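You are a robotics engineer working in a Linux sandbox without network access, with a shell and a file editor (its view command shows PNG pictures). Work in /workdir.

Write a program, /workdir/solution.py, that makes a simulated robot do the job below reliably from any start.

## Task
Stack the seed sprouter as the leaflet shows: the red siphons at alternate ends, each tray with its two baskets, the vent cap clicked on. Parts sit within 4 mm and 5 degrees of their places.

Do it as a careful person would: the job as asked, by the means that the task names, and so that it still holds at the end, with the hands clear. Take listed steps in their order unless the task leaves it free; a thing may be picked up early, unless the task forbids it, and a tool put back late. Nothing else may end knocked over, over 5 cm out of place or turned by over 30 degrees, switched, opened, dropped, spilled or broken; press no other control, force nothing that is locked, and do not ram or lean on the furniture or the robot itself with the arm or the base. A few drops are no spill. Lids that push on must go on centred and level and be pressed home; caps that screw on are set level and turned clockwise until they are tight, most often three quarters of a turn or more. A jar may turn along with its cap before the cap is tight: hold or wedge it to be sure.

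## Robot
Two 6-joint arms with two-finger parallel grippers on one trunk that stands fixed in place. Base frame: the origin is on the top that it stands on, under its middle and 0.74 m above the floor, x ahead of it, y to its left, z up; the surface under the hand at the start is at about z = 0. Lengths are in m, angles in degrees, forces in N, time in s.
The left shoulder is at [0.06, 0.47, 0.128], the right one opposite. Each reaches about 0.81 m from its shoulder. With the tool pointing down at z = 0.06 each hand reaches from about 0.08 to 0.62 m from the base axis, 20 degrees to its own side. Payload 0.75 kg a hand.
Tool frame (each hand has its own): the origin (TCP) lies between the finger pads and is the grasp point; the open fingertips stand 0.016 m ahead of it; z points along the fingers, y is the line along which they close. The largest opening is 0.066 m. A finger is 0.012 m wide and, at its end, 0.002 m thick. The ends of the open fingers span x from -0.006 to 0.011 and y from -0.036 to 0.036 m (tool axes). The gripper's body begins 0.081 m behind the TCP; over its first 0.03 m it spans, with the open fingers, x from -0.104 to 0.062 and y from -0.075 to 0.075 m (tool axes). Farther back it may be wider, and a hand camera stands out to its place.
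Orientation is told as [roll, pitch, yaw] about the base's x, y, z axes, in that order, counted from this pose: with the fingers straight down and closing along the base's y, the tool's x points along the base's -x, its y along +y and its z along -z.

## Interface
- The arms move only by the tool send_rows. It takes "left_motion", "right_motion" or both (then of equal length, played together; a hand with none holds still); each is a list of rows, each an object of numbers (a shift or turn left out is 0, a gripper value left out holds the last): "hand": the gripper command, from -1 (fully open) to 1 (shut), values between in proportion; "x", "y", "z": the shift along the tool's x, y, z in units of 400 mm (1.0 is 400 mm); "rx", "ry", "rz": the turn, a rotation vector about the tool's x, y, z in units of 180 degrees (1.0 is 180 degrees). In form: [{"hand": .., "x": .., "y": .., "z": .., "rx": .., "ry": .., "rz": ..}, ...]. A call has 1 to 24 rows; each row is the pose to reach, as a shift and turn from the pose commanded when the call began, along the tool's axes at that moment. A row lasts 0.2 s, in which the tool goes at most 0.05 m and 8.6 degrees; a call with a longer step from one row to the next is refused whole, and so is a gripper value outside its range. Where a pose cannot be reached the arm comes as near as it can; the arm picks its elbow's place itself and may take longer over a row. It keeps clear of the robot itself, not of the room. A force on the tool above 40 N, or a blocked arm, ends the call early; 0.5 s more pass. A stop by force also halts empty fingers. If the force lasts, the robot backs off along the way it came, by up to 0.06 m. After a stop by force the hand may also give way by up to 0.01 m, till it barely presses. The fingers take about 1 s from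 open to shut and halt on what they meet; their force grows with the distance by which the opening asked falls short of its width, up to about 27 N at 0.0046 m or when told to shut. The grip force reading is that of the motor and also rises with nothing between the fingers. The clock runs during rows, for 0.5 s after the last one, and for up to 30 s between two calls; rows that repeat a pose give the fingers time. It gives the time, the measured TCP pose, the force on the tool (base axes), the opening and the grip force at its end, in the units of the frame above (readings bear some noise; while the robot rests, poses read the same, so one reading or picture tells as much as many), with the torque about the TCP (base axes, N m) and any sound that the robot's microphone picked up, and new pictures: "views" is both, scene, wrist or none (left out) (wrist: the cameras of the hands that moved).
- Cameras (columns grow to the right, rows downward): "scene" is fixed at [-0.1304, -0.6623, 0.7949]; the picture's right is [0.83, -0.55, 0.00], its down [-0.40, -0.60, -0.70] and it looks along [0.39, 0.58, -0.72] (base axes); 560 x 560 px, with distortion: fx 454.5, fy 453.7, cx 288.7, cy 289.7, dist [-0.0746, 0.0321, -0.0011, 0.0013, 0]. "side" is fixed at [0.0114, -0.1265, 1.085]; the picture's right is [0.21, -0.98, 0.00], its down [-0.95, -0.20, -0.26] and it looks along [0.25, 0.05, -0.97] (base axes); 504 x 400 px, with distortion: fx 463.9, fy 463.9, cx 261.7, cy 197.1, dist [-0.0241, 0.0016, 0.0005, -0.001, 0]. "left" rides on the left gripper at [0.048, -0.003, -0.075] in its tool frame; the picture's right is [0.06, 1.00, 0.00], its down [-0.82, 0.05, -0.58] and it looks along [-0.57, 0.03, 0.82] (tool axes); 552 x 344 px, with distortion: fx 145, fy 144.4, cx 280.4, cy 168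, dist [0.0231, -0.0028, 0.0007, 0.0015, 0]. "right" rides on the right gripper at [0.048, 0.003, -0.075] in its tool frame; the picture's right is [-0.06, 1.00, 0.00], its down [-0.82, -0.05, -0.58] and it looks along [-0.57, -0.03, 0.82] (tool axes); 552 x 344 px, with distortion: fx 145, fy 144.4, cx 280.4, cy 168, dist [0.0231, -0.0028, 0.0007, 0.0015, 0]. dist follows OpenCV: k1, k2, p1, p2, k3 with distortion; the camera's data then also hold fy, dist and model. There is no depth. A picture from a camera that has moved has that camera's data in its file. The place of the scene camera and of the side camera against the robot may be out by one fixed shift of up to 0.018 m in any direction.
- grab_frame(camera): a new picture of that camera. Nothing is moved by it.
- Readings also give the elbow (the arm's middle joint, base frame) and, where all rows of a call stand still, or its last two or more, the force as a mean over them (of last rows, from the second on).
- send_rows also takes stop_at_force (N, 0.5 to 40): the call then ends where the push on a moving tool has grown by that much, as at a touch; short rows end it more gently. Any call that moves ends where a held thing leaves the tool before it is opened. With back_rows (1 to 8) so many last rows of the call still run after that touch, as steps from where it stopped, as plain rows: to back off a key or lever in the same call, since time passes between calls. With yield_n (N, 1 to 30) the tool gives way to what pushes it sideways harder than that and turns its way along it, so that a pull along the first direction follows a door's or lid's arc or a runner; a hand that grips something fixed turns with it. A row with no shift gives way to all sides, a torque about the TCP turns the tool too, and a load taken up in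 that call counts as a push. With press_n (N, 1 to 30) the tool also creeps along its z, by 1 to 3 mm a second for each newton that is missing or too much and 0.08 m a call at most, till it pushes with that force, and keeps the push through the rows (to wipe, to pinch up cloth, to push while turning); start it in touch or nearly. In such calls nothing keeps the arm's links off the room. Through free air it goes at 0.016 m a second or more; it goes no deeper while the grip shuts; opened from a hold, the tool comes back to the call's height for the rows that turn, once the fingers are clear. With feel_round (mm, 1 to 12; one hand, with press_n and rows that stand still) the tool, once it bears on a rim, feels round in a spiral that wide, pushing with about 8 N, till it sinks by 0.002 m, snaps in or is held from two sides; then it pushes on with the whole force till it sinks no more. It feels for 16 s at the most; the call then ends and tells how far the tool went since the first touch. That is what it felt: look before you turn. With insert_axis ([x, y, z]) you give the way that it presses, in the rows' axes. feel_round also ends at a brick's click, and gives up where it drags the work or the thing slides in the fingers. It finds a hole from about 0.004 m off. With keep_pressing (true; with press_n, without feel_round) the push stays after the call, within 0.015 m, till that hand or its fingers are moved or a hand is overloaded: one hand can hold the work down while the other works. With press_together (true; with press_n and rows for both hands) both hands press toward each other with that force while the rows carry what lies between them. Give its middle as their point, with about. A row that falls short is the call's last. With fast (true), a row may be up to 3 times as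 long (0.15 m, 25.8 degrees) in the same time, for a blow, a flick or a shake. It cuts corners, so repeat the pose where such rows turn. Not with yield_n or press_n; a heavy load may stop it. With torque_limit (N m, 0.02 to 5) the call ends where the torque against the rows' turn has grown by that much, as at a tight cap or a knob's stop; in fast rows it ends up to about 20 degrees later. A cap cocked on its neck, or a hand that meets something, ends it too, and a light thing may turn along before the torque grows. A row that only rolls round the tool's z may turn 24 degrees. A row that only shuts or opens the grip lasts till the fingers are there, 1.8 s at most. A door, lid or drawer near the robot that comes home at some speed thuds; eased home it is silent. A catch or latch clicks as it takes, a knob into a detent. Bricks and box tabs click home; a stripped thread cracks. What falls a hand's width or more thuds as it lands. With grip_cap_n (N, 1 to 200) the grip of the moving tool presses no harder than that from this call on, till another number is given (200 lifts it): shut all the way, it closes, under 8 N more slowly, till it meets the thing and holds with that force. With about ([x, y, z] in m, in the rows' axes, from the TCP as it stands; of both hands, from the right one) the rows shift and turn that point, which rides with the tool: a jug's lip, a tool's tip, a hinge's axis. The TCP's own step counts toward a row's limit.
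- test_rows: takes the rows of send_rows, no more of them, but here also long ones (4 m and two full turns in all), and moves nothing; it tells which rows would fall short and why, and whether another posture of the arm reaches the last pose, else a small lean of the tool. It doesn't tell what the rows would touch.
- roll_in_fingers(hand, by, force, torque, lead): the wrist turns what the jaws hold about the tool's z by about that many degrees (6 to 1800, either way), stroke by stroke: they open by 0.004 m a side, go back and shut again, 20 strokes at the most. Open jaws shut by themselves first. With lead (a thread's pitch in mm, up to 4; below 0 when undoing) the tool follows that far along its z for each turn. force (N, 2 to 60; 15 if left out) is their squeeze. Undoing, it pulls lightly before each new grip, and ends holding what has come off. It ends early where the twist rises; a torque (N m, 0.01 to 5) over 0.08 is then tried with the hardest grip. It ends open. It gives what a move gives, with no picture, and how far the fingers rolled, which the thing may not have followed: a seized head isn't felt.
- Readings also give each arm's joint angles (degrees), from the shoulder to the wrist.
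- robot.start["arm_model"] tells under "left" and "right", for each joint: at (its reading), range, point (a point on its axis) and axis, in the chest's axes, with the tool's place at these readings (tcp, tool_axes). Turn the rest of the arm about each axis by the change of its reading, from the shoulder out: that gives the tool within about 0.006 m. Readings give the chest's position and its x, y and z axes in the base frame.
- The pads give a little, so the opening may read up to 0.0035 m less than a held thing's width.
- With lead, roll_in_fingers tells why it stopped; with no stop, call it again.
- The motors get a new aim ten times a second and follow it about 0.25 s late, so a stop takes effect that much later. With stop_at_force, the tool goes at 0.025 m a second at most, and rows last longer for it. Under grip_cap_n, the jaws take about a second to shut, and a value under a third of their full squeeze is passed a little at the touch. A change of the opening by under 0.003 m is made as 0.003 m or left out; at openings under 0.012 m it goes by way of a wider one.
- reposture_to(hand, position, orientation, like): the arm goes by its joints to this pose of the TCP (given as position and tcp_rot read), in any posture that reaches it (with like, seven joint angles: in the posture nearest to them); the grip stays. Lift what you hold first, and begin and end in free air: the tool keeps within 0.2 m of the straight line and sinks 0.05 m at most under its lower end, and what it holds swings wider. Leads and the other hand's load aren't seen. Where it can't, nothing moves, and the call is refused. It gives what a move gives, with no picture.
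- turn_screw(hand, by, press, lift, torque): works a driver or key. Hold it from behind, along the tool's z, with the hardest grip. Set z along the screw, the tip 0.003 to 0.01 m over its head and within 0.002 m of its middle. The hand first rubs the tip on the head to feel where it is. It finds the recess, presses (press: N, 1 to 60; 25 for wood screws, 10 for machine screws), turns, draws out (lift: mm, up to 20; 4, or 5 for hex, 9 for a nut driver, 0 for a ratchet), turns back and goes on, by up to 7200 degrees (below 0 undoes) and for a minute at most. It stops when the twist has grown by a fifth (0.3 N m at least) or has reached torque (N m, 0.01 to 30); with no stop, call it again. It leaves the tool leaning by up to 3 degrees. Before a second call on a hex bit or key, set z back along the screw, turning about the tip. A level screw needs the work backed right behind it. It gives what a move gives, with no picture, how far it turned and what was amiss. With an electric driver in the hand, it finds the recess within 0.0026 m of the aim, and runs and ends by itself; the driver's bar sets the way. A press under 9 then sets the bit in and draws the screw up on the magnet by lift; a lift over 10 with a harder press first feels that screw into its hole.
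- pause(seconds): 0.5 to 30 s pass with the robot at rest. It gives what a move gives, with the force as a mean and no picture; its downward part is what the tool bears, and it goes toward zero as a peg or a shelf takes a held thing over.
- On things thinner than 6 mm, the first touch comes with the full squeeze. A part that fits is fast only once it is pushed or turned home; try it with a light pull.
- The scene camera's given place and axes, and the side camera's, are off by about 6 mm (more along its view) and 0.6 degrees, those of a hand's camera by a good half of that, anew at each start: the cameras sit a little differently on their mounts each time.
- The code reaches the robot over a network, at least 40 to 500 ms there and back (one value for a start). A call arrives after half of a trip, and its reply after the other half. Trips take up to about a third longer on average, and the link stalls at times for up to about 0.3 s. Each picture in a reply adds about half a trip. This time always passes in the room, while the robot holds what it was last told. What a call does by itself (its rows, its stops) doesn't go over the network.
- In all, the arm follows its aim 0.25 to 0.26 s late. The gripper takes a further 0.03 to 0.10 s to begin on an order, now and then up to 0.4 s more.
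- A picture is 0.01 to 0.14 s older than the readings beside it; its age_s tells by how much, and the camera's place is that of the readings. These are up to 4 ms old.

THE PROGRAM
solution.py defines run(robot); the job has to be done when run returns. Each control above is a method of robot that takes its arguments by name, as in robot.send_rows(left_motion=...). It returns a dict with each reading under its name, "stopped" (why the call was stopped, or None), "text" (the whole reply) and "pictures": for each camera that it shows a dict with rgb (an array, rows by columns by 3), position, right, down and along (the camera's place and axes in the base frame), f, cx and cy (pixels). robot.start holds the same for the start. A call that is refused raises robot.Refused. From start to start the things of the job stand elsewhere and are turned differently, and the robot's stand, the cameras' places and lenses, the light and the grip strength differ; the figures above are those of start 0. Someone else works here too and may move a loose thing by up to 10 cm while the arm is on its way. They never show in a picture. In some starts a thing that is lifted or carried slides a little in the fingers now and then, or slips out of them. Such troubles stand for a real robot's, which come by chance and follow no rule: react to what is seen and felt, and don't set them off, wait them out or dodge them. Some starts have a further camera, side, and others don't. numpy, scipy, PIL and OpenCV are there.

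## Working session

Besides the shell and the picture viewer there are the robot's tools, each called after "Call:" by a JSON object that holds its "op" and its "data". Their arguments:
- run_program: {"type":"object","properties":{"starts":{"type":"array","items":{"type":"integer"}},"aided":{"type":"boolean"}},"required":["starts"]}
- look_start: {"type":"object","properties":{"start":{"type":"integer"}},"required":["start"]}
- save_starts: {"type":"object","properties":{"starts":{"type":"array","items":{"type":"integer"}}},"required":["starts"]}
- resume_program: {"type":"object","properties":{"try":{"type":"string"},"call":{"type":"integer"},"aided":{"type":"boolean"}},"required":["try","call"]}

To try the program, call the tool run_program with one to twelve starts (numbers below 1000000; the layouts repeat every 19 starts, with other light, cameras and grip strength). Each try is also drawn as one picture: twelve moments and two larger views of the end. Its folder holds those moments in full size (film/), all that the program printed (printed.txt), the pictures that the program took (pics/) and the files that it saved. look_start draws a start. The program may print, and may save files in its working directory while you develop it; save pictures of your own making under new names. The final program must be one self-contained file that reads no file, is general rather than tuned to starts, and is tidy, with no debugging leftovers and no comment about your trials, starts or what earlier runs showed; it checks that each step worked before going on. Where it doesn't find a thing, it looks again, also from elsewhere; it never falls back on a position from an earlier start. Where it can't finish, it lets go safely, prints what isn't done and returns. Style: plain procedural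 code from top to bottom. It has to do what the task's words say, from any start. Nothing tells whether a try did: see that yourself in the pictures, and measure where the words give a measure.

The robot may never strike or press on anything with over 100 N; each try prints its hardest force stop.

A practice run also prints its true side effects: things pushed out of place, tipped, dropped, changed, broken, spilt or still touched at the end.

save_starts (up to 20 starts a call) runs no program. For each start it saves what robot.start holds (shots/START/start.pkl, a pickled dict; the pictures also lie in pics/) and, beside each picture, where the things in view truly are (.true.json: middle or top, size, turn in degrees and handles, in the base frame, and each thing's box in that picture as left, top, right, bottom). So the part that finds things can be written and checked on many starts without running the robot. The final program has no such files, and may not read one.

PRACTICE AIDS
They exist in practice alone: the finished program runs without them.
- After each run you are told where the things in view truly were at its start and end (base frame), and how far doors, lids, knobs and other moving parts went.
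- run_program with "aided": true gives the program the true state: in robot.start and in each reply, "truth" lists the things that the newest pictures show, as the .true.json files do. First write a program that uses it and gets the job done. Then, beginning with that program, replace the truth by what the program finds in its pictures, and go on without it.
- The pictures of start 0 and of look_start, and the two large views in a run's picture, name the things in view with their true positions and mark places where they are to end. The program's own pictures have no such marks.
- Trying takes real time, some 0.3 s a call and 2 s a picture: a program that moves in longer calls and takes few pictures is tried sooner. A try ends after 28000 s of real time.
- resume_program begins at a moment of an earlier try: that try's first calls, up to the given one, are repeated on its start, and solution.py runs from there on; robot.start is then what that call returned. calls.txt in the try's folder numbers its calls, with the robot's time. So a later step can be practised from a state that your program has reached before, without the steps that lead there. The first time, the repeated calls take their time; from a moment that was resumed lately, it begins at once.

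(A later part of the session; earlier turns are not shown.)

```bash
cd /workdir && cat src/p3*.py src/p4*.py
```

```text
# ---------------------------------------------------------------- pictures

SEEN = 0.6
FAINTEST = 2.0


def camera_pose(picture):
    T = pose(picture["position"])
    axes = np.array([picture["right"], picture["down"], picture["along"]]).T
    T[:3, :3] = Rotation.from_matrix(axes).as_matrix()
    return T


def pixels(view, points):
    """Projects points given in the camera's frame."""
    lens = view["lens"]
    depth = np.maximum(points[..., 2], 1e-4)
    x, y = np.clip(points[..., 0] / depth, -3, 3), np.clip(points[..., 1] / depth, -3, 3)
    k1, k2, p1, p2, k3 = lens["dist"]
    r2 = np.minimum(x * x + y * y, 7)
    gain = 1 + r2 * (k1 + r2 * (k2 + r2 * k3))
    u = lens["f"] * (x * gain + 2 * p1 * x * y + p2 * (r2 + 2 * x * x)) + lens["cx"]
    v = lens["fy"] * (y * gain + p1 * (r2 + 2 * y * y) + 2 * p2 * x * y) + lens["cy"]
    return np.stack([u, v], -1).astype(np.float32)


def sample(image, uv, border=cv2.BORDER_REPLICATE):
    if len(uv) == 0:
        return np.zeros(uv.shape[:-1] + image.shape[2:], np.float32)
    if uv.ndim == 2:
        return sample(image, uv[None], border)[0]
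    return cv2.remap(image, uv.astype(np.float32), None, cv2.INTER_LINEAR, borderMode=border)


def camera_frames(view):
    """The frames at which the nodes of the arm's errors act; the last one is the camera."""
    arm = view["arm"]
    frames = chain(arm, view["q"])
    mount = frames[7] @ arm["mount"] @ arm["errors"][7]["T"]
    return frames[:7] + [mount, mount @ arm["errors"][8]["T"]]


def make_view(arm, picture):
    """Prepares a picture: its colours are balanced so that the mat is grey."""
    view = dict(arm=arm, lens=picture, width=arm["width"],
                q=model_joints(arm, camera_pose(picture) @ inv(arm["mount"])))
    open_view(view)
    rgb = cv2.GaussianBlur(picture["rgb"].astype(np.float32), (0, 0), 0.6)
    ground = np.mgrid[-0.1:0.7:0.01, -0.55:0.55:0.01, 0:1].reshape(3, -1).T
    uv = pixels(view, apply(inv(camera_frames(view)[-1]), ground))
    seen = sample(rgb, uv[sample(view["free"], uv, cv2.BORDER_CONSTANT) > 0.99])
    if arm["held"] is None and len(seen) > 100:
        arm["mat"] = np.median(seen[seen.sum(1) <= np.percentile(seen.sum(1), 60)], axis=0) + 1
    mat = arm["mat"]
    view["rgb"] = rgb * (mat.mean() / mat)
    view["mat"] = mat.mean()
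    view["channels"] = {name: view["rgb"] @ np.float32(mix) for name, mix in CHANNELS.items()}
    light = view["channels"]["pale"] + np.float32(view["mat"])
    for name, channel in view["channels"].items():
        channel *= 80 / view["mat"] if name in COLOURLESS else 160 / light
    return view


def open_view(view):
    """Gives the view an error of its own in the filter, and masks the fingers."""
    arm = view["arm"]
    reset_node(arm["errors"][8], np.eye(4), spread(0.3, 0.3, 0.12, 0.12))
    to_camera = inv(arm["mount"] @ arm["errors"][7]["T"])
    free = np.zeros(view["lens"]["rgb"].shape[:2], np.float32)
    free[2:-2, 2:-2] = 1
    for piece in finger_pieces(view["width"]):
        points = apply(to_camera, piece)
        points = np.vstack([points + d * MM for d in (X, -X, Y, -Y)])
        cv2.fillConvexPoly(free, cv2.convexHull(pixels(view, points).astype(np.int32)), 0)
    view["free"] = cv2.erode(free, np.ones((3, 3)))


def world_pose(thing):
    """A held thing's pose is kept in the frame of its hand's camera."""
    arm = thing["hand"]
    if arm is None:
        return thing["T"]
    return tool_pose(arm) @ arm["mount"] @ arm["errors"][7]["T"] @ thing["T"]


def predict(view, thing):
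    """The thing's pose in the camera's frame, and how the filter's nodes move it."""
    jacobian = np.zeros((6, len(FILTER["cov"])))
    if "at" in thing:
        jacobian[:, thing["at"]] = np.eye(6)
    if thing["hand"] is view["arm"]:
        return thing["T"], jacobian
    frames = camera_frames(view)
    to_thing = inv(world_pose(thing))
    for node, frame in zip(view["arm"]["errors"], frames):
        jacobian[:, node["at"]] = -adjoint(to_thing @ frame)
    return inv(to_thing @ frames[-1]), jacobian


def neighbours(view, thing):
    """The other things near the line of sight, with their poses in the camera's frame."""
    to_camera = inv(camera_frames(view)[-1])
    poses = [(other, other["T"] if other["hand"] is view["arm"] else to_camera @ world_pose(other))
             for other in THINGS if other is not thing and other is not thing["inside"]]
    middle = apply(predict(view, thing)[0], thing["body"]["middle"])
    near = []
    for other, T in poses:
        centre = apply(T, other["body"]["middle"])
        apart = np.arccos(np.clip(centre @ middle / norm(centre) / norm(middle), -1, 1))
        if apart < 0.1 + 1.3 * (other["radius"] / norm(centre) + thing["radius"] / norm(middle)):
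            near.append((other, T))
    return near


def visible_outline(view, thing, T, others):
    """The free part of a thing's outline: pixels, outward normals, and their motion per twist."""
    step = 2 * max(norm(T[:3, 3]), 0.08) / view["lens"]["f"]
    step = min(step, thing["radius"] / 6)
    points, tangent, normal = silhouette(thing["shape"], inv(T)[:3, 3], step)
    total = len(points)
    uv = pixels(view, apply(T, points))
    keep = (sample(view["free"], uv, cv2.BORDER_CONSTANT) > 0.99) & (apply(T, points)[:, 2] > 0.02)
    for other, U in others:
        confusing = other["channel"] and thing["channel"] in ("pale", other["channel"])
        for out in (0, 1.2 * step):
            probe = apply(inv(U) @ T, points + normal * out)
            keep &= entry(other["body"], inv(U)[:3, 3], probe) >= (np.inf if confusing else 1)
    points, tangent, normal, uv = points[keep], tangent[keep], normal[keep], uv[keep]
    motion = np.stack([pixels(view, apply(T, points + d * MM)) - pixels(view, apply(T, points - d * MM))
                       for d in (X, Y, Z)], -1) / (2 * MM)
    along = np.einsum("nij,nj->ni", motion, tangent)
    across = np.c_[along[:, 1], -along[:, 0]] / (norm(along, axis=1)[:, None] + 1e-9)
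    across *= np.sign(np.einsum("ni,nij,nj->n", across, motion, normal))[:, None]
    push = np.einsum("ni,nij->nj", across, motion)
    return uv, across, np.c_[push, np.cross(points, push)], len(uv) / max(total, 1)


def nearest_edges(view, channel, uv, across, reach):
    """Along each normal, the offset and the strength of the best edge that is brighter inside."""
    s = np.arange(-2 * reach.max(initial=1) - 1, 2 * reach.max(initial=1) + 1.01, 0.25)
    line = uv[:, None] + s[:, None] * across[:, None]
    profile = sample(view["channels"][channel], line)
    free = sample(view["free"], line, cv2.BORDER_CONSTANT)[:, 2:-2] > 0.5
    slope, s = (profile[:, :-4] - profile[:, 4:]) * free, s[2:-2]
    left, middle, right = slope[:, :-2], slope[:, 1:-1], slope[:, 2:]
    peak = (middle >= left) & (middle > right) & (middle > 0) & free[:, :-2] & free[:, 2:]
    worth = np.sqrt(middle * peak) * np.exp(-0.5 * (s[1:-1] / reach[:, None]) ** 2)
    i, k = np.arange(len(uv)), worth.argmax(1)
    a, b, c = left[i, k], middle[i, k], right[i, k]
    return s[1:-1][k] + 0.125 * np.clip((a - c) / (a - 2 * b + c - 1e-9), -1, 1), b * peak[i, k]


def fit_outlines(view, things):
    """Fits the things' outlines to the picture together, within what the filter allows.

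    Gives a record for each thing that is in view, and the prior covariance of their twists.
    """
    fits = []
    for thing in things:
        T, jacobian = predict(view, thing)
        fit = dict(thing=thing, T=T, jacobian=jacobian, others=neighbours(view, thing))
        if len(visible_outline(view, thing, T, fit["others"])[0]) >= 12:
            fits.append(fit)
    if not fits:
        return [], None
    # Each fit has seven unknowns: the twist, and how far the edges are shifted outward by blur.
    jacobian = np.vstack([np.pad(fit["jacobian"], ((0, 1), (0, 0))) for fit in fits])
    prior = jacobian @ FILTER["cov"] @ jacobian.T
    for k, fit in enumerate(fits):
        fit["rows"] = slice(7 * k, 7 * k + 7)
        prior[fit["rows"], fit["rows"]] += model_error(fit["thing"], fit["T"])
    stiffness, x = inv(prior), np.zeros(len(prior))
    for limit in (12, 7, 4.5, 3, 2, 1.3, 1, 1):
        for fit in fits:
            match_edges(view, fit, x[fit["rows"]], prior[fit["rows"], fit["rows"]], limit)
        for narrowing in (1, 0.5, 0.3, 0.3):
            information, pull = stiffness.copy(), np.zeros(len(x))
            for fit in fits:
                J, rows = fit["motion"], fit["rows"]
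                miss = (J @ x[rows] - fit["goal"]) / np.maximum(0.35, narrowing * fit["reach"])
                weight = fit["clear"] / (1 + miss ** 2) / (0.3 ** 2 * max(1, len(J) / 40))
                fit["information"], fit["pull"] = (J.T * weight) @ J, (J.T * weight) @ fit["goal"]
                information[rows, rows] += fit["information"]
                pull[rows] = fit["pull"]
            x = np.linalg.solve(information, pull)
    for fit in fits:
        fit["shift"] = x[fit["rows"]]
        fit["support"] = support(fit)
    return fits, prior


def model_error(thing, T):
    """How far one fit may be off for reasons that all its edges share."""
    far = norm(T[:3, 3])
    cov = np.pad(spread(0.05 + 0.5 * far, 0.05 + 0.5 * far, 0.1 + 2 * far, 0.1 + 0.5 * far), (0, 1))
    cov[:3, :3] += np.outer(inv(T)[:3, 3], inv(T)[:3, 3]) * 0.004 ** 2
    cov[6, 6] = 0.3 ** 2
    if "at" not in thing:
        cov[:6, :6] += thing["doubt"]
    return cov


def match_edges(view, fit, shift, prior, limit):
    thing = fit["thing"]
    T = fit["T"] @ pose(shift[:3], shift[3:6])
    uv, across, motion, fit["share"] = visible_outline(view, thing, T, fit["others"])
    motion = np.c_[motion, np.ones(len(uv))]
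    reach = np.clip(1.5 * np.sqrt(np.einsum("ni,ij,nj->n", motion, prior, motion)), 1, limit)
    offset, strength = nearest_edges(view, thing["channel"], uv, across, reach)
    fit.update(motion=motion, reach=reach, goal=offset + motion[:, :6] @ shift[:6],
               clear=strength > FAINTEST, strength=strength)


def on_edge(fit, slack=0.0):
    """Which points of the outline have an edge within 0.9 pixels, or within slack on the thing."""
    limit = np.maximum(0.9, slack * norm(fit["motion"][:, :3], axis=1))
    return fit["clear"] & (abs(fit["motion"] @ fit["shift"] - fit["goal"]) < limit)


def support(fit):
    """The share of the outline that lies on an edge, in the direction where it is least."""
    if len(fit["goal"]) < 12 or abs(fit["shift"][6]) > 1.6:
        return 0.0
    good = on_edge(fit, 0.9 * MM)
    level = fit["motion"][:, [0, 1, 5]] / [1, 1, fit["thing"]["radius"]]
    floor = np.eye(3) * 0.02 * (level ** 2).sum()
    ratio = np.linalg.solve(level.T @ level + floor, level[good].T @ level[good] + floor * good.mean())
    return np.linalg.eigvals(ratio).real.min()


def observe(view, things):
    """Refines the filter with those outlines that are seen where expected. Gives all fits."""
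    fits, prior = fit_outlines(view, things)
    taken = [fit for fit in fits if fit["support"] > SEEN]
    if taken:
        rows = np.concatenate([np.r_[fit["rows"]] for fit in taken])
        prior = prior[np.ix_(rows, rows)]
        posterior = inv(inv(prior) + block_diag(*(fit["information"] for fit in taken)))
        jacobian = np.vstack([np.pad(fit["jacobian"], ((0, 1), (0, 0))) for fit in taken])
        shift = posterior @ np.concatenate([fit["pull"] for fit in taken])
        update_filter(jacobian, prior, shift, posterior)
    return fits


# ---------------------------------------------------------------- finding things

def new_thing(kind, T, sort=None, channel=None):
    body = BODIES[kind]
    return dict(kind=kind, sort=sort, channel=channel, T=T, hand=None, shape=SHAPES.get(kind),
                body=body, radius=norm(body["corners"] - body["middle"], axis=1).max(),
                seen=0, missed=0, stub_votes=0.0, placed=False, base=TABLE, inside=None,
                tried=[], aim=np.zeros(3))


def forget(thing):
    THINGS[:] = [other for other in THINGS if other is not thing]


def on_plane(view, image, xs, ys, z):
    """The image as it lies on a level plane, and where it is in free view."""
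    grid = np.stack(np.meshgrid(xs, ys, [z], indexing="ij"), -1)[:, :, 0]
    points = apply(inv(camera_frames(view)[-1]), grid)
    uv = pixels(view, points)
    free = (sample(view["free"], uv, cv2.BORDER_CONSTANT) > 0.99) & (points[..., 2] > 0.02)
    return sample(image, uv), free


def edge_maps(view, channel, xs, ys, z, slack):
    """For 24 directions, how well an edge that faces that way shows near each cell of a plane."""
    image, free = on_plane(view, view["channels"][channel], xs, ys, z)
    gx, gy = cv2.Sobel(image, -1, 0, 1, scale=1 / 8), cv2.Sobel(image, -1, 1, 0, scale=1 / 8)
    size = np.sqrt(gx * gx + gy * gy + 3.0 ** 2)
    maps = []
    for a in np.arange(24) * np.pi / 12:
        facing = np.maximum(-(gx * np.float32(np.cos(a)) + gy * np.float32(np.sin(a))) / size, 0)
        near = cv2.dilate(facing * facing * facing * free, np.ones((slack, slack)))
        maps.append(np.where(free, near, np.float32(np.nan)))
    return np.array(maps)


def candidates(view, sort, level):
    """The most likely poses of a sort of part that stands on a level plane."""
    kind, _, channel, _ = SORTS[sort]
    rings = np.array(OUTLINES[kind]) * MM + Z * level
    if kind in ROUND:
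        facing, along, yaws = np.arange(12) * np.pi / 6, 0, [0.0]
    else:
        facing, along = np.repeat(np.arange(4) * np.pi / 2, 6), np.tile(np.linspace(-0.75, 0.75, 6), 4)
        yaws = np.arange(0, 180, 6) * DEG
    unit = np.array([np.cos(facing) - along * np.sin(facing), np.sin(facing) + along * np.cos(facing)])
    cell, cells, border = 2.5 * MM, 170, 48
    eye = camera_frames(view)[-1][:3, 3]
    xs, ys = (eye[k] + np.arange(-cells, cells + 1) * cell for k in (0, 1))
    maps = [edge_maps(view, channel, xs, ys, z, 5 if length > 0.1 else 3) for length, _, z in rings]
    inside, free = on_plane(view, view["channels"][channel], xs, ys, (level + rings[0, 2]) / 2)
    likely = cv2.dilate(inside * free, np.ones((7, 7))) > (100 if channel in COLOURLESS else 10)
    stride = 1 if kind in ROUND else 2
    i, j = np.array(np.nonzero(likely[border:-border:stride, border:-border:stride])) * stride + border
    found = []
    for yaw in yaws:
        angle, edges, outward = facing + yaw, [], []
        for (length, width, z), edge_map in zip(rings, maps):
            offsets = upright(0, 0, 0, yaw)[:2, :2] @ (unit * [[length], [width]]) / 2 / cell
            I, J = np.round(offsets)[:, None].astype(int) + np.array([i, j])[:, :, None]
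            edges.append(edge_map[np.round(angle * 12 / np.pi).astype(int) % 24, I, J])
            outward.append(((I - cells) * np.cos(angle) + (J - cells) * np.sin(angle)) / (eye[2] - z))
        edge = np.where(outward[0] > outward[1], *edges)
        score = np.nan_to_num(edge, nan=0.25).mean(1) * (np.isnan(edge).mean(1) < 0.45)
        found += [(score[k], xs[i[k]], ys[j[k]], yaw) for k in np.nonzero(score > 0.4)[0]]
    best = []
    for _, x, y, yaw in sorted(found, reverse=True):
        if len(best) < 6 and all(np.hypot(x - T[0, 3], y - T[1, 3]) > 15 * MM for T in best):
            best.append(upright(x, y, level, yaw))
    return best


def tint(view, T, points):
    uv = pixels(view, apply(T, points))
    colours = sample(view["rgb"], uv[sample(view["free"], uv, cv2.BORDER_CONSTANT) > 0.99])
    if len(colours) < 6:
        return np.full(2, np.nan)
    r, g, b = np.median(colours, axis=0)
    return np.array([r - g, (r + g) / 2 - b]) * 3 / (r + g + b + 1)


def looks_right(view, thing, T):
    """Whether the colours in and around the outline at T are those of the part on the mat."""
    points, _, normal = silhouette(thing["shape"], inv(T)[:3, 3], thing["radius"] / 8)
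    middle = thing["shape"][0]["middle"]
    within = tint(view, T, middle + (points - middle) * (0.92 if thing["kind"] == "basket" else 0.6))
    own = SORTS[thing["sort"]][3]
    return (norm(within - own) < 0.15 + 0.5 * norm(own)
            and norm(tint(view, T, points + normal * 8 * MM)) < 0.3)


def overlap(a, b):
    """Whether the middle of one thing stands within the other."""
    for outer, inner in ((a, b), (b, a)):
        point = apply(inv(world_pose(outer)) @ world_pose(inner), inner["body"]["middle"])
        if distance(outer["body"], point) < 4 * MM:
            return True
    return False


def discover(view, sort, level=0.0, inside=None):
    """Gives the parts of a sort that the view shows and that are not yet known."""
    kind, _, channel, _ = SORTS[sort]
    found = []
    for T in candidates(view, sort, level):
        thing = new_thing(kind, T, sort, channel)
        thing.update(doubt=spread(3, 0.05, 0.02, 3), inside=inside)
        if any(overlap(thing, other) for other in THINGS if other is not inside):
            continue
        for fit in fit_outlines(view, [thing])[0]:
            relative = fit["T"] @ pose(fit["shift"][:3], fit["shift"][3:6])
            if fit["support"] > 0.68 and fit["share"] > 0.55 and looks_right(view, thing, relative):
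                add_node(thing, T, spread(100, 0.05, 0.02, 60))
                jacobian = predict(view, thing)[1][[0, 1, 5]]
                narrow_filter(jacobian, np.diag([4 * MM, 4 * MM, 4 * DEG]) ** 2)
                THINGS.append(thing)
                found.append(thing)
    return found


def turn_about(thing):
    half_turn = upright(0, 0, 0, np.pi)
    thing["T"] = thing["T"] @ half_turn
    FILTER["cov"][thing["at"]] = adjoint(half_turn) @ FILTER["cov"][thing["at"]]
    FILTER["cov"][:, thing["at"]] = FILTER["cov"][:, thing["at"]] @ adjoint(half_turn).T


def vote_on_stub(view, tray):
    """Turns a tray about if the black hole of its stub shows at the other end."""
    T = predict(view, tray)[0]
    holes = np.mgrid[-3:3.1, -3:3.1, 0:1].reshape(3, -1).T * MM
    for end in (1, -1):
        centres = holes + STUB * (end, 1, 1)
        uv = pixels(view, apply(T, centres[:, None] + np.vstack([0 * X, disc(9, 0)])))
        if sample(view["free"], uv, cv2.BORDER_CONSTANT).min() > 0.99:
            pale = sample(view["channels"]["pale"], uv)
            dark = (1 - pale[:, 0] / np.percentile(pale[:, 1:], 30, axis=1)).max()
            tray["stub_votes"] += end * (min(dark, 0.3) - 0.08)
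    if tray["stub_votes"] < 0:
        tray["stub_votes"] *= -1
        turn_about(tray)


def track(view):
    """Refines everything that is near, and counts what was and what was not seen."""
    near = [thing for thing in THINGS if thing["shape"] and thing["hand"] in (None, view["arm"])
            and norm(predict(view, thing)[0][:3, 3]) < 0.45]
    for thing in THINGS:
        thing["fit"] = None
    for fit in observe(view, near):
        thing = fit["thing"]
        thing["fit"] = fit
        if fit["support"] > SEEN:
            thing["seen"] += 1
            if thing["kind"] == "tray" and thing["hand"] is None and not thing["placed"]:
                vote_on_stub(view, thing)
        elif fit["support"] < 0.35 and fit["share"] > 0.5:
            thing["missed"] += 1


def of_sort(sort):
    return [thing for thing in THINGS if thing["sort"] == sort]


def merit(thing):
    """How much speaks for a thing being there."""
    return thing["seen"] - 2 * thing["missed"]


def study(views, sorts):
    """Goes through the views, finds the parts of these sorts, and keeps the best of each."""
    for thing in THINGS:
        thing.update(seen=0, missed=0, stub_votes=0.0)
    for view in views:
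        open_view(view)
        track(view)
        wanted = [sort for sort in sorts if sum(merit(thing) > 2 for thing in of_sort(sort)) < SORTS[sort][1]]
        if sum((discover(view, sort) for sort in wanted), []):
            track(view)
        for thing in list(THINGS):
            if thing["missed"] > thing["seen"]:
                forget(thing)
    for sort in sorts:
        for rank, thing in enumerate(sorted(of_sort(sort), key=merit, reverse=True)):
            if rank >= SORTS[sort][1] or merit(thing) < 1:
                forget(thing)


def find_leaflet(views):
    """The leaflet's foot is a straight edge with the mat in front of it, and it has two ends."""
    cell = 5 * MM
    xs, ys = np.arange(0.3, 0.75, cell), np.arange(-0.7, 0.7, cell)
    total, weight = np.zeros((2, len(xs), len(ys)), np.float32)
    for view in views:
        pale, free = on_plane(view, view["channels"]["pale"], xs, ys, 0.0)
        behind, before = np.roll(pale, -1, 0), np.roll(pale, 1, 0)
        free &= np.roll(free, -1, 0) & np.roll(free, 1, 0)
        total += free * np.clip(np.log((behind + 1) / (before + 1)) / 0.4, 0, 1)
        weight += free
    edge = total / (weight + 0.5)
    best = (0, 0, 0, 0)
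    for slant in np.arange(-20, 21) * DEG:
        kernel = np.zeros((41, 121), np.float32)
        for s in range(-56, 57):
            kernel[20 - round(s * np.sin(slant)), 60 + round(s * np.cos(slant))] += 1 if abs(s) <= 42 else -1
        score = cv2.filter2D(edge, -1, kernel / 85, borderType=cv2.BORDER_CONSTANT)
        i, j = np.unravel_index(score.argmax(), score.shape)
        best = max(best, (score[i, j], xs[i], ys[j], slant))
    score, x, y, slant = best
    if score > 0.3:
        T = upright(x, y, 0, slant - np.pi / 2) @ pose(Y * 96.5 * MM)
        THINGS.append(new_thing("leaflet", T, channel="pale"))
    return score
```

```bash
cd /workdir && cat src/p5*.py src/p6*.py src/p7*.py
```

```text
# ---------------------------------------------------------------- moving among the things

def block(xs, ys, zs, step=15):
    """Points on the faces of a box, from measures in mm."""
    axes = [np.linspace(low, high, 2 + int((high - low) / step)) for low, high in (xs, ys, zs)]
    grid = np.stack(np.meshgrid(*axes), -1).reshape(-1, 3)
    return grid[((grid == grid.min(0)) | (grid == grid.max(0))).any(1)] * MM


HAND = np.vstack([block((-32, 32), (-73, 73), (-113, -81)), block((34, 62), (-15, 15), (-110, -66)),
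                  block((-108, -40), (-26, 26), (-155, -98)),
                  block((-40, 40), (-35, 35), (-230, -115), 30)])
FOCUS = pose(np.array([3, 0, 28]) * MM)


def finger_points(width):
    pieces = finger_pieces(width)
    slopes = [np.linspace(piece[:4], piece[4:8], 9).reshape(-1, 3) for piece in pieces[::3]]
    return np.vstack(pieces + slopes)


def load_points(thing, in_tool):
    corners = thing["body"]["corners"]
    return apply(in_tool, block(*np.c_[corners.min(0), corners.max(0)] / MM, 12))


def in_hand(arm):
    """The pose of the held thing in the tool's frame."""
    return inv(tool_pose(arm)) @ world_pose(arm["held"])


def things_near(points, margin):
    """The standing things that may lie within margin of the points."""
    things = [thing for thing in THINGS if thing["hand"] is None]
    middles = np.array([thing["T"][:3, :3] @ thing["body"]["middle"] + thing["T"][:3, 3] for thing in things])
    beyond = np.maximum(np.maximum(points.min(0) - middles, middles - points.max(0)), 0)
    return [thing for thing, far in zip(things, norm(beyond, axis=1)) if far < thing["radius"] + margin]


def gap_to(thing, points):
    return distance(thing["body"], apply(inv(thing["T"]), points)).min()


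def clearance(arm, q, points, near=()):
    """The least gap, up to 30 mm, between the things and the arm with these points of its fingers and load.

    The points may come close to the things in near, and dip into the first of them if it is a tray.
    """
    frames = chain(arm, q)
    body, points = apply(frames[-1], HAND), apply(frames[-1], points)
    forearm = np.linspace(frames[3][:3, 3], frames[5][:3, 3], 8)
    gaps = [30 * MM, body[:, 2].min(), points[:, 2].min() + 25 * MM * bool(near)]
    gaps += [gap_to(thing, forearm) - 40 * MM for thing in things_near(forearm, 70 * MM) if thing["kind"] != "turret"]
    gaps += [gap_to(thing, body) for thing in things_near(body, 30 * MM)]
    gaps += [gap_to(thing, points) for thing in things_near(points, 30 * MM)
             if not any(thing is other for other in near)]
    if near and near[0]["kind"] == "tray":
        local = apply(inv(near[0]["T"]), points)
        within = (np.array([85, 43]) * MM - abs(local[:, :2])).min(1)
        gaps.append(np.maximum(local[:, 2] - 46 * MM, within).min() + 4 * MM)
    return min(gaps)


def within_reach(arm, T):
    """The pose, drawn in towards the shoulder if it is too far out for the elbow or the wrist."""
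    inward = (arm["shoulder"] - T[:3, 3] + arm["lengths"][2] * T[:3, 2]) * (1, 1, 0)
    for _ in range(40):
        q = true_joints(arm, T, 1)
        if q[2] > 17 * DEG and q[4] < 119 * DEG:
            break
        T = pose(inward * 5 * MM / norm(inward)) @ T
    return T


def levelled(T, in_tool):
    """The tool pose T, turned about the held thing so that this stands upright."""
    held = T @ in_tool
    return upright(*held[:3, 3], yaw_of(held)) @ inv(in_tool)


def route(arm, start, goal, points, in_tool=None):
    """The lowest free way between two sets of joints, as a list of joints; None if there is none."""
    count = 2 + rows_needed(arm, start, goal, 25 * MM, 10 * DEG)
    tools = [chain(arm, q)[-1] for q in np.linspace(start, goal, count)]
    if in_tool is not None:
        tools[1:-1] = [levelled(T, in_tool) for T in tools[1:-1]]
    ends = [(chain(arm, q)[-1][:3, 3], clearance(arm, q, points)) for q in (start, goal)]
    low = min(place[2] for place, _ in ends)
    for height in np.r_[0, np.arange(low + 0.02, 0.36, 0.02)]:
        rise, fall = ([raised(T, lift) for lift in np.arange(0.02, height - T[2, 3], 0.02)]
                      for T in (tools[0], tools[-1]))
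        path = [start]
        for T in rise + [raised(T, max(height - T[2, 3], 0)) for T in tools] + fall[::-1]:
            q = joints_for(arm, within_reach(arm, T), 2)
            needed = min([25 * MM] + [gap - 3 * MM + 0.2 * norm(T[:3, 3] - place) for place, gap in ends])
            if q is None or abs(q - path[-1]).max() > 40 * DEG or clearance(arm, q, points) < needed:
                break
            path.append(q)
        else:
            return [q for q in path if min(abs(q - start).max(), abs(q - goal).max()) > 1.5 * DEG] + [goal]
    return None


def detour(arm, start, goal, points, in_tool):
    """A way round: by a pose beside one of its ends, or else by the arm's place of rest."""
    ends = [chain(arm, q)[-1] for q in (goal, start)]
    shifts = [pose((far * np.cos(a), far * np.sin(a), far / 2))
              for far in (0.06, 0.12) for a in np.array([1, 2, 0, -1, 3, -2]) * arm["side"] * np.pi / 4]
    for via in [joints_for(arm, shift @ T) for shift in shifts for T in ends] + [rest_joints(arm)]:
        if via is not None and clearance(arm, via, points) > 20 * MM:
            there = route(arm, start, via, points, in_tool)
            onward = there and route(arm, via, goal, points, in_tool)
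            if onward:
                return there + onward
    return None


def rest_joints(arm):
    return joints_for(arm, hand_at(0.22, arm["side"] * 0.43, 0.24, -arm["side"] * 20 * DEG))


def hand_at(x, y, z, yaw, pitch=0.0):
    T = upright(x, y, z, yaw) @ pose(turn=-Y * pitch)
    T[:3, :3] = T[:3, :3] @ DOWN
    return T


def travel(robot, arm, goal):
    """Takes the arm to the joints goal, over whatever is in the way. The other arm makes room."""
    for other in ARMS.values():
        if other is not arm and not other["resting"]:
            rest(robot, other)
    arm["resting"] = False
    move_freely(robot, arm, goal)


def rest(robot, arm):
    move_freely(robot, arm, rest_joints(arm))
    arm["resting"] = True


def carried_points(arm):
    """Points of the fingers and of what they hold, in the tool's frame."""
    load = [load_points(arm["held"], in_hand(arm))] if arm["held"] else []
    return np.vstack([finger_points(arm["width"])] + load)


def way_to(arm, goal):
    points, in_tool = carried_points(arm), in_hand(arm) if arm["held"] else None
    return route(arm, arm["q"], goal, points, in_tool) or detour(arm, arm["q"], goal, points, in_tool)


def move_freely(robot, arm, goal):
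    if not arm["synced"]:
        reposture(robot, arm, arm["q"])
    path = way_to(arm, goal)
    if path is None:
        raise Trouble(f"the {arm['name']} arm has no free way")
    follow(robot, arm, path)


def miss(arm, q, T):
    """How far the point ahead of the fingers is from where T has it, as a twist in base axes."""
    now, goal = chain(arm, q)[-1] @ FOCUS, T @ FOCUS
    return np.r_[goal[:3, 3] - now[:3, 3], twist(goal @ inv(now))[3:]]


def closest_joints(arm, q, T, free):
    """Brings the tool as near to T as the free joints can; a little tilt is cheap."""
    weights = 1 / np.array([0.15 * MM, 0.15 * MM, 1 * MM, 1 * DEG, 1 * DEG, 0.2 * DEG])
    q = q.copy()
    for _ in range(3):
        frames = chain(arm, q)
        point = (frames[-1] @ FOCUS)[:3, 3]
        axes = np.array([frame[:3, :3] @ axis for frame, axis in zip(frames[1:], AXES)])
        levers = point - np.array([frame[:3, 3] for frame in frames[1:7]])
        jacobian = np.c_[np.cross(axes, levers), axes].T[:, free]
        q[free] += np.linalg.lstsq(jacobian * weights[:, None], miss(arm, q, T) * weights, rcond=None)[0]
    return q


JERK = np.array([0.15, 0.25, 0.35, 0.11, 0.13, 0.25]) * DEG
BACK = np.array([0, 0, 0, 0.7, 0.9, 0.7]) * DEG


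def settle(robot, arm, T, slack=1.0):
    """Brings the tool exactly to T. The joints move in small jerks, so this takes a few tries."""
    for attempt in range(12):
        free = abs(closest_joints(arm, arm["q"], T, np.ones(6, bool)) - arm["q"]) > JERK * slack
        free[3:] = True
        change = closest_joints(arm, arm["q"], T, free) - arm["q"]
        change *= abs(change) > JERK * slack * (1 + 0.05 * attempt)
        if not change.any():
            return
        run_up = np.sign(change) * np.maximum(BACK - abs(change), 0)
        follow(robot, arm, [arm["q"] - run_up] * bool(run_up.any()) + [arm["q"] + change], 10 * MM)


def glide(robot, arm, T, step=10 * MM, learn=True):
    """Moves the tool straight to T. Joints that would hardly move are left as they are."""
    start = tool_pose(arm)
    shift, turn = twist(inv(start) @ T).reshape(2, 3)
    free = abs(reach(arm, within_reach(arm, T)) - arm["q"]) > JERK
    free[3:] = True
    path = [arm["q"]]
    for s in np.linspace(0, 1, 2 + int(norm(shift) / step))[1:]:
        path.append(closest_joints(arm, path[-1], within_reach(arm, start @ pose(shift * s, turn * s)), free))
    follow(robot, arm, path[1:], step * 1.1, learn)


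def swung(arm, T, lift):
    """The pose from which the shoulder alone brings the tool down by lift to T."""
    q = reach(arm, T)
    q[1] -= lift / norm((T @ FOCUS)[:2, 3] - arm["shoulder"][:2])
    return chain(arm, q)[-1]


def dip(robot, arm, T):
    """Lowers the tool to the height of T by the shoulder alone, so that it cannot stray."""
    q = arm["q"].copy()
    q[1] -= miss(arm, q, T)[2] / norm((T @ FOCUS)[:2, 3] - arm["shoulder"][:2])
    follow(robot, arm, [q], 3 * MM, learn=False)


def press_home(robot, arm):
    """Pushes down by the shoulder, harder and harder until a catch snaps, and eases off again."""
    light = arm["order"]
    while not arm["snapped"] and arm["push"] < 24 and arm["order"][1] < light[1] + 7 * DEG:
        send(robot, arm, [arm["order"] + np.eye(6)[1] * 0.6 * DEG] * 2)
    send(robot, arm, list(np.linspace(arm["order"], light, 5)))


# ---------------------------------------------------------------- choosing a grip

# The leaflet's steps: each sort of part, and its seat on the uppermost tier of the stack.
STEPS = [step for level, colour in enumerate(("green", "orange", "purple")) for step in (
    ("tray", upright(0, 0, 41 * MM, np.pi) if level else upright(0, 0, 47 * MM)),
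    (colour + " basket", upright(-56.5 * MM, 0, 9 * MM)),
    (colour + " basket", upright(7.5 * MM, 0, 9 * MM)),
    ("siphon", upright(STUB[0], 0, 9 * MM)))]
STEPS += [("lid", upright(0, 0, 41 * MM)), ("vent cap", upright(0, 0, 10 * MM))]
TIERS = ("dish", "tray", "lid")
TABLE = dict(kind="table", T=np.eye(4))

# For each kind: the point that the pads take (the divider of a tray, the tab of a basket, the
# knob of the lid) in mm, the turns that leave the thing the same in degrees, and its grips.
# A grip is the hand's turn on the thing, the thickness held, the opening to come with, a cost.
GRIPS = {
    "tray": ((-25, 0, 23), (0,), [(90, 5.5, 28, 0), (-90, 5.5, 28, 0)]),
    "basket": ((0, 0, 23), (0, 180), [(90, 7, 26, 0), (0, 21, 38, 4)]),
    "siphon": ((0, 0, 18), range(0, 360, 15), [(0, 19, 34, 0)]),
    "lid": ((0, 0, 19), (0, 180), [(turn, 22, 44, 0) for turn in range(0, 180, 30)]),
    "cap": ((0, 0, 13), range(0, 360, 15), [(0, 32, 50, 0)]),
}
PAD = pose(np.array([3, 0, 8]) * MM)
HOVER = 60 * MM


def stacked():
    return [thing for thing in THINGS if thing["placed"]]


def tiers():
    return sorted((thing for thing in stacked() if thing["kind"] in TIERS), key=lambda thing: thing["T"][2, 3])


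def loose(sort):
    return [thing for thing in of_sort(sort) if not thing["placed"]]


def hover(arm, T):
    return within_reach(arm, raised(T, HOVER))


def is_inside(thing, base):
    return base["kind"] == "tray" and thing["kind"] not in TIERS


def depth_of(thing, base):
    """How far the fingers have to go straight down to a thing that is on base."""
    return 45 * MM if is_inside(thing, base) else 22 * MM


def stance_cost(arm, T, points, near, depth):
    """What speaks against the tool going straight down by depth to T; inf if it cannot."""
    cost = 0
    for tool in (raised(T, depth), T, hover(arm, T)):
        q = joints_for(arm, tool, 1)
        if q is None or room_in_joints(q) < 5 * DEG:
            return np.inf
        gap = clearance(arm, q, points, near)
        if gap < 5 * MM:
            return np.inf
        cost = max(cost, (max(25 * MM - gap, 0) / (10 * MM)) ** 2
                   + (max(25 * DEG - room_in_joints(q), 0) / (15 * DEG)) ** 2)
    return cost


def best_turn(arm, thing, T, base, grip, opening):
    """The cost and the turn of the best way to stand at a thing that is at T, on base."""
    near = [dict(thing, T=T), thing] if base is TABLE else [base, thing] + stacked()
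    fingers, depth = finger_points(opening), depth_of(thing, base)
    best = (np.inf, 0)
    for turn in GRIPS[thing["kind"]][1]:
        if best[0] > 0:
            tool = T @ upright(0, 0, 0, turn * DEG) @ grip
            best = min(best, (stance_cost(arm, tool, fingers, near, depth), turn * DEG))
    return best


def best_plan(thing, start, base, seat, limit=np.inf):
    """The best way to take a thing from start to its seat on base, if one costs less than limit."""
    point, _, grips = GRIPS[thing["kind"]]
    origin = thing["base"] if start is thing["T"] else TABLE
    plan = None
    for pitch in np.array([0, 8, -8, 16, -16, 24, -24, 32, -32, 40, -40, 48, -48]) * DEG:
        for spin, thickness, opening, grip_cost in grips:
            grip = hand_at(*np.array(point) * MM, spin * DEG, pitch) @ inv(PAD)
            for arm in ARMS.values():
                key = (arm["name"], spin, pitch)
                cost = grip_cost + (pitch / (16 * DEG)) ** 2
                cost += sum(4 * (key[0] == old[0]) + 4 * (key == old) for old in thing["tried"])
                if cost >= limit:
                    continue
                pick_cost, a = best_turn(arm, thing, start, origin, grip, opening * MM)
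                if cost + pick_cost >= limit:
                    continue
                place_cost, b = best_turn(arm, thing, base["T"] @ seat, base, grip, opening * MM)
                if cost + pick_cost + place_cost < limit:
                    limit = cost + pick_cost + place_cost
                    plan = dict(arm=arm, thing=thing, grip=upright(0, 0, 0, a) @ grip, base=base,
                                seat=seat @ upright(0, 0, 0, b - a), thickness=thickness * MM,
                                opening=opening * MM, cost=limit, key=key, nudge=thing["aim"])
    return plan


def free_spots(thing):
    """Upright poses on the mat with room around them, the handiest first."""
    here = world_pose(thing)
    points = load_points(thing, np.eye(4))
    grid = np.mgrid[0.1:0.47:0.03, -0.42:0.43:0.03].reshape(2, -1).T
    way = norm(grid - here[:2, 3], axis=1) + 2 * np.maximum(0.25 - norm(grid - tiers()[0]["T"][:2, 3], axis=1), 0)
    for x, y in grid[np.argsort(way)]:
        for turn in (0,) if thing["kind"] in ROUND else (0, 45, -45, 90):
            spot = upright(x, y, 0, yaw_of(here) + turn * DEG)
            if all(distance(other["body"], apply(inv(other["T"]) @ spot, points)).min() > 18 * MM
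                   for other in THINGS if other is not thing and other["hand"] is None):
                yield spot


def grown_stack(step):
    """The tiers that will have been added to the stack when this step's turn comes."""
    tower = tiers()
    for sort, seat in [(sort, seat) for sort, seat in STEPS[:step] if sort in TIERS][len(tower) - 1:]:
        tower.append(dict(new_thing(sort, tower[-1]["T"] @ seat), placed=True))
    return tower[len(tiers()):]


def plan_step(thing, start, step, limit=np.inf):
    """The best way from start to the seat of a step, with the stack as high as it will be by then."""
    added = grown_stack(step)
    THINGS.extend(added)
    plan = best_plan(thing, start, tiers()[-1], STEPS[step][1], limit)
    for tier in added:
        forget(tier)
    return plan


def plan_relay(thing, step, limit):
    """The best way to a free spot from which a thing can be stacked, if both cost less than limit."""
    least = 0
    if thing["base"] is TABLE:
        least = cost_of(best_plan(thing, thing["T"], TABLE, thing["T"], limit)) / 2
    best = None
    for count, spot in enumerate(free_spots(thing)):
        if limit < least + 2 + count / 8:
            break
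        onward = plan_step(thing, spot, step, limit - least)
        plan = onward and best_plan(thing, thing["T"], TABLE, spot, limit - onward["cost"])
        if plan:
            best, limit = plan, plan["cost"] + onward["cost"]
    return best


def cost_of(plan):
    return plan["cost"] if plan else 35


def choose(thing, step):
    """The plan for a thing: straight to its seat, or to a handier spot if that is much easier."""
    plan = plan_step(thing, thing["T"], step)
    if cost_of(plan) > 10:
        plan = plan_relay(thing, step, cost_of(plan) - 4) or plan
    return plan


def assign(sort, first):
    """Pairs the steps from first on that need a sort of part with the parts that suit them best."""
    steps = [step for step in range(first, len(STEPS)) if STEPS[step][0] == sort][:len(loose(sort))]
    if len(loose(sort)) < 2:
        return list(zip(steps, loose(sort)))
    costs = [[cost_of(plan_step(thing, thing["T"], step)) for thing in loose(sort)] for step in steps]
    return [(steps[i], loose(sort)[j]) for i, j in zip(*linear_sum_assignment(costs))]


# ---------------------------------------------------------------- looking around

# Places of the left hand from which the table is surveyed: x, y, z, yaw and pitch.
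SURVEY = [(0.33, 0.30, 0.21, 0, 25), (0.33, 0.10, 0.21, 15, 25), (0.34, 0.10, 0.20, 0, -5),
          (0.30, 0.12, 0.17, -40, 5), (0.27, 0.16, 0.17, -90, 5), (0.14, 0.17, 0.21, -130, 0),
          (0.17, 0.20, 0.23, -60, -10), (0.15, 0.20, 0.23, 0, 0), (0.26, 0.20, 0.19, 70, 0)]
LAST_SEEN = {}


def take_view(robot, arm):
    return make_view(arm, robot.grab_frame(camera=arm["name"])["pictures"][arm["name"]])


def survey(robot):
    """Maps the table from both hands, which also calibrates the arms."""
    views = []
    for arm in ARMS.values():
        reposture(robot, arm, rest_joints(arm))
    for arm in ARMS.values():
        for x, y, z, yaw, pitch in SURVEY:
            T = hand_at(x, arm["side"] * y, z, arm["side"] * yaw * DEG, pitch * DEG)
            follow(robot, arm, [reach(arm, T)])
            views.append(take_view(robot, arm))
        follow(robot, arm, [rest_joints(arm)])
        arm["resting"] = True
    study(views, [sort for sort in SORTS if SORTS[sort][2] not in COLOURLESS])
    find_leaflet(views)
    FILTER["cov"] *= 2
    study(views, list(SORTS))
    THINGS.extend([new_thing("foot", np.eye(4)), new_thing("pole", np.eye(4))])
    THINGS.extend(new_thing("turret", upright(*arm["shoulder"][:2])) for arm in ARMS.values())


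def look(robot, arm, touched=False):
    view = take_view(robot, arm)
    if arm["held"]:
        allow_for_slide(view, arm["held"], touched)
    track(view)
    return view


def allow_for_slide(view, held, touched):
    """Lets the filter move the held thing between the pads if the picture shows that it has slid.

    In free air it mostly sinks straight down; any other slide, which glare can feign, must show plainly.
    """
    loosen_node(held, spread(0.1, 0.1, 0.1, 0.1))
    steady = FILTER["cov"].copy()
    for firm in fit_outlines(view, [held])[0]:
        for sink, slide, swing, gain in ((5, 0.4, 1, 0.03), (0, 3, 5, 0.07 if touched else 0.2)):
            loosen_node(held, spread(0, sink, 0, 0))
            loosen_grip(view["arm"], slide, swing)
            slid = fit_outlines(view, [held])[0][0]
            if (slid["support"] > SEEN and on_edge(slid).mean() > on_edge(firm).mean() + gain
                    and (not sink or slid["shift"][2] < -2 * MM)):
                return
            FILTER["cov"] = steady.copy()


def loosen_grip(arm, slide, swing):
    """The held thing may have slid along the pads and swung between them, by so many mm and degrees."""
    at_pads = adjoint(inv(in_hand(arm)) @ PAD)
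    play = np.r_[np.array([0.6, 0.1, 1]) * slide * MM, np.array([0.15, 1, 0.15]) * swing * DEG]
    loosen_node(arm["held"], at_pads @ np.diag(play ** 2) @ at_pads.T)


def in_sight(thing):
    return bool(thing["fit"]) and thing["fit"]["support"] > SEEN


def is_gone(thing):
    return bool(thing["fit"]) and thing["fit"]["support"] < 0.4


def lose(thing):
    LAST_SEEN[thing["sort"]] = world_pose(thing)[:3, 3] * (1, 1, 0)
    forget(thing)


def loosen_stack(across, yaw, lowest=0):
    """A tier may have slid with all that is on it, by so many mm and degrees."""
    tier = tiers()[lowest]["T"]
    motion = np.zeros((len(FILTER["cov"]), 6))
    for thing in stacked():
        if thing["T"][2, 3] >= tier[2, 3]:
            motion[thing["at"]] = adjoint(inv(thing["T"]) @ tier)
    FILTER["cov"] += motion @ spread(across, 0, 0, yaw) @ motion.T


def lookouts(place):
    """Arms and joints from which a place on the table can be seen."""
    for turn in (0, 60, -60):
        for arm in sorted(ARMS.values(), key=lambda arm: norm(place - arm["shoulder"])):
            bearing = np.arctan2(*(place - arm["shoulder"])[1::-1]) + turn * DEG
            for height in (0.12, 0.18, 0.24):
                T = within_reach(arm, upright(*place, bearing) @ hand_at(-0.08, 0, height, 0, 12 * DEG))
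                q = joints_for(arm, T)
                if (q is not None and norm(T[:2, 3] - place[:2]) < 0.25
                        and clearance(arm, q, carried_points(arm)) > 25 * MM):
                    yield arm, q
                    break


def look_from_front(robot, arm, tier):
    """Looks steeply down on a tier and the near side of the stack. Tells whether the arm gets there."""
    top = apply(tier["T"], Z * tier["shape"][0]["corners"][:, 2].max())
    set_grip(robot, arm, OPEN)
    for back, height, pitch in ((0.11, 0.14, 20), (0.11, 0.12, 24), (0.11, 0.11, 26), (0.14, 0.12, 26)):
        camera = (hand_at(0, 0, 0, 0, pitch * DEG) @ arm["mount"])[:3, 3]
        for aside in np.array([0, 0.02, 0.04]) * arm["side"]:
            hand = hand_at(-back - camera[0], aside, height - camera[2], 0, pitch * DEG)
            q = joints_for(arm, upright(*top, -arm["side"] * 10 * DEG) @ hand)
            if (q is not None and room_in_joints(q) > 8 * DEG
                    and clearance(arm, q, carried_points(arm)) > 15 * MM and way_to(arm, q)):
                travel(robot, arm, q)
                look(robot, arm)
                return True
    return False


def nearer_first():
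    return sorted(ARMS.values(), key=lambda arm: arm["resting"])


def search(robot, sort, count):
    """Looks from more places until so many loose parts of a sort are known."""
    known = [thing["T"][:3, 3] for thing in loose(sort)] + [0.3 * X]
    near = LAST_SEEN.get(sort, known[0])
    places = np.mgrid[0.1:0.62:0.17, -0.4:0.41:0.2, 0:1].reshape(3, -1).T
    for k, place in enumerate([near] + sorted(places, key=lambda place: norm(place - near))):
        for _, (arm, q) in zip(range(1 if k else 4), lookouts(place)):
            if len(loose(sort)) >= count:
                return
            if way_to(arm, q):
                travel(robot, arm, q)
                view = look(robot, arm)
                if discover(view, sort):
                    track(view)
```

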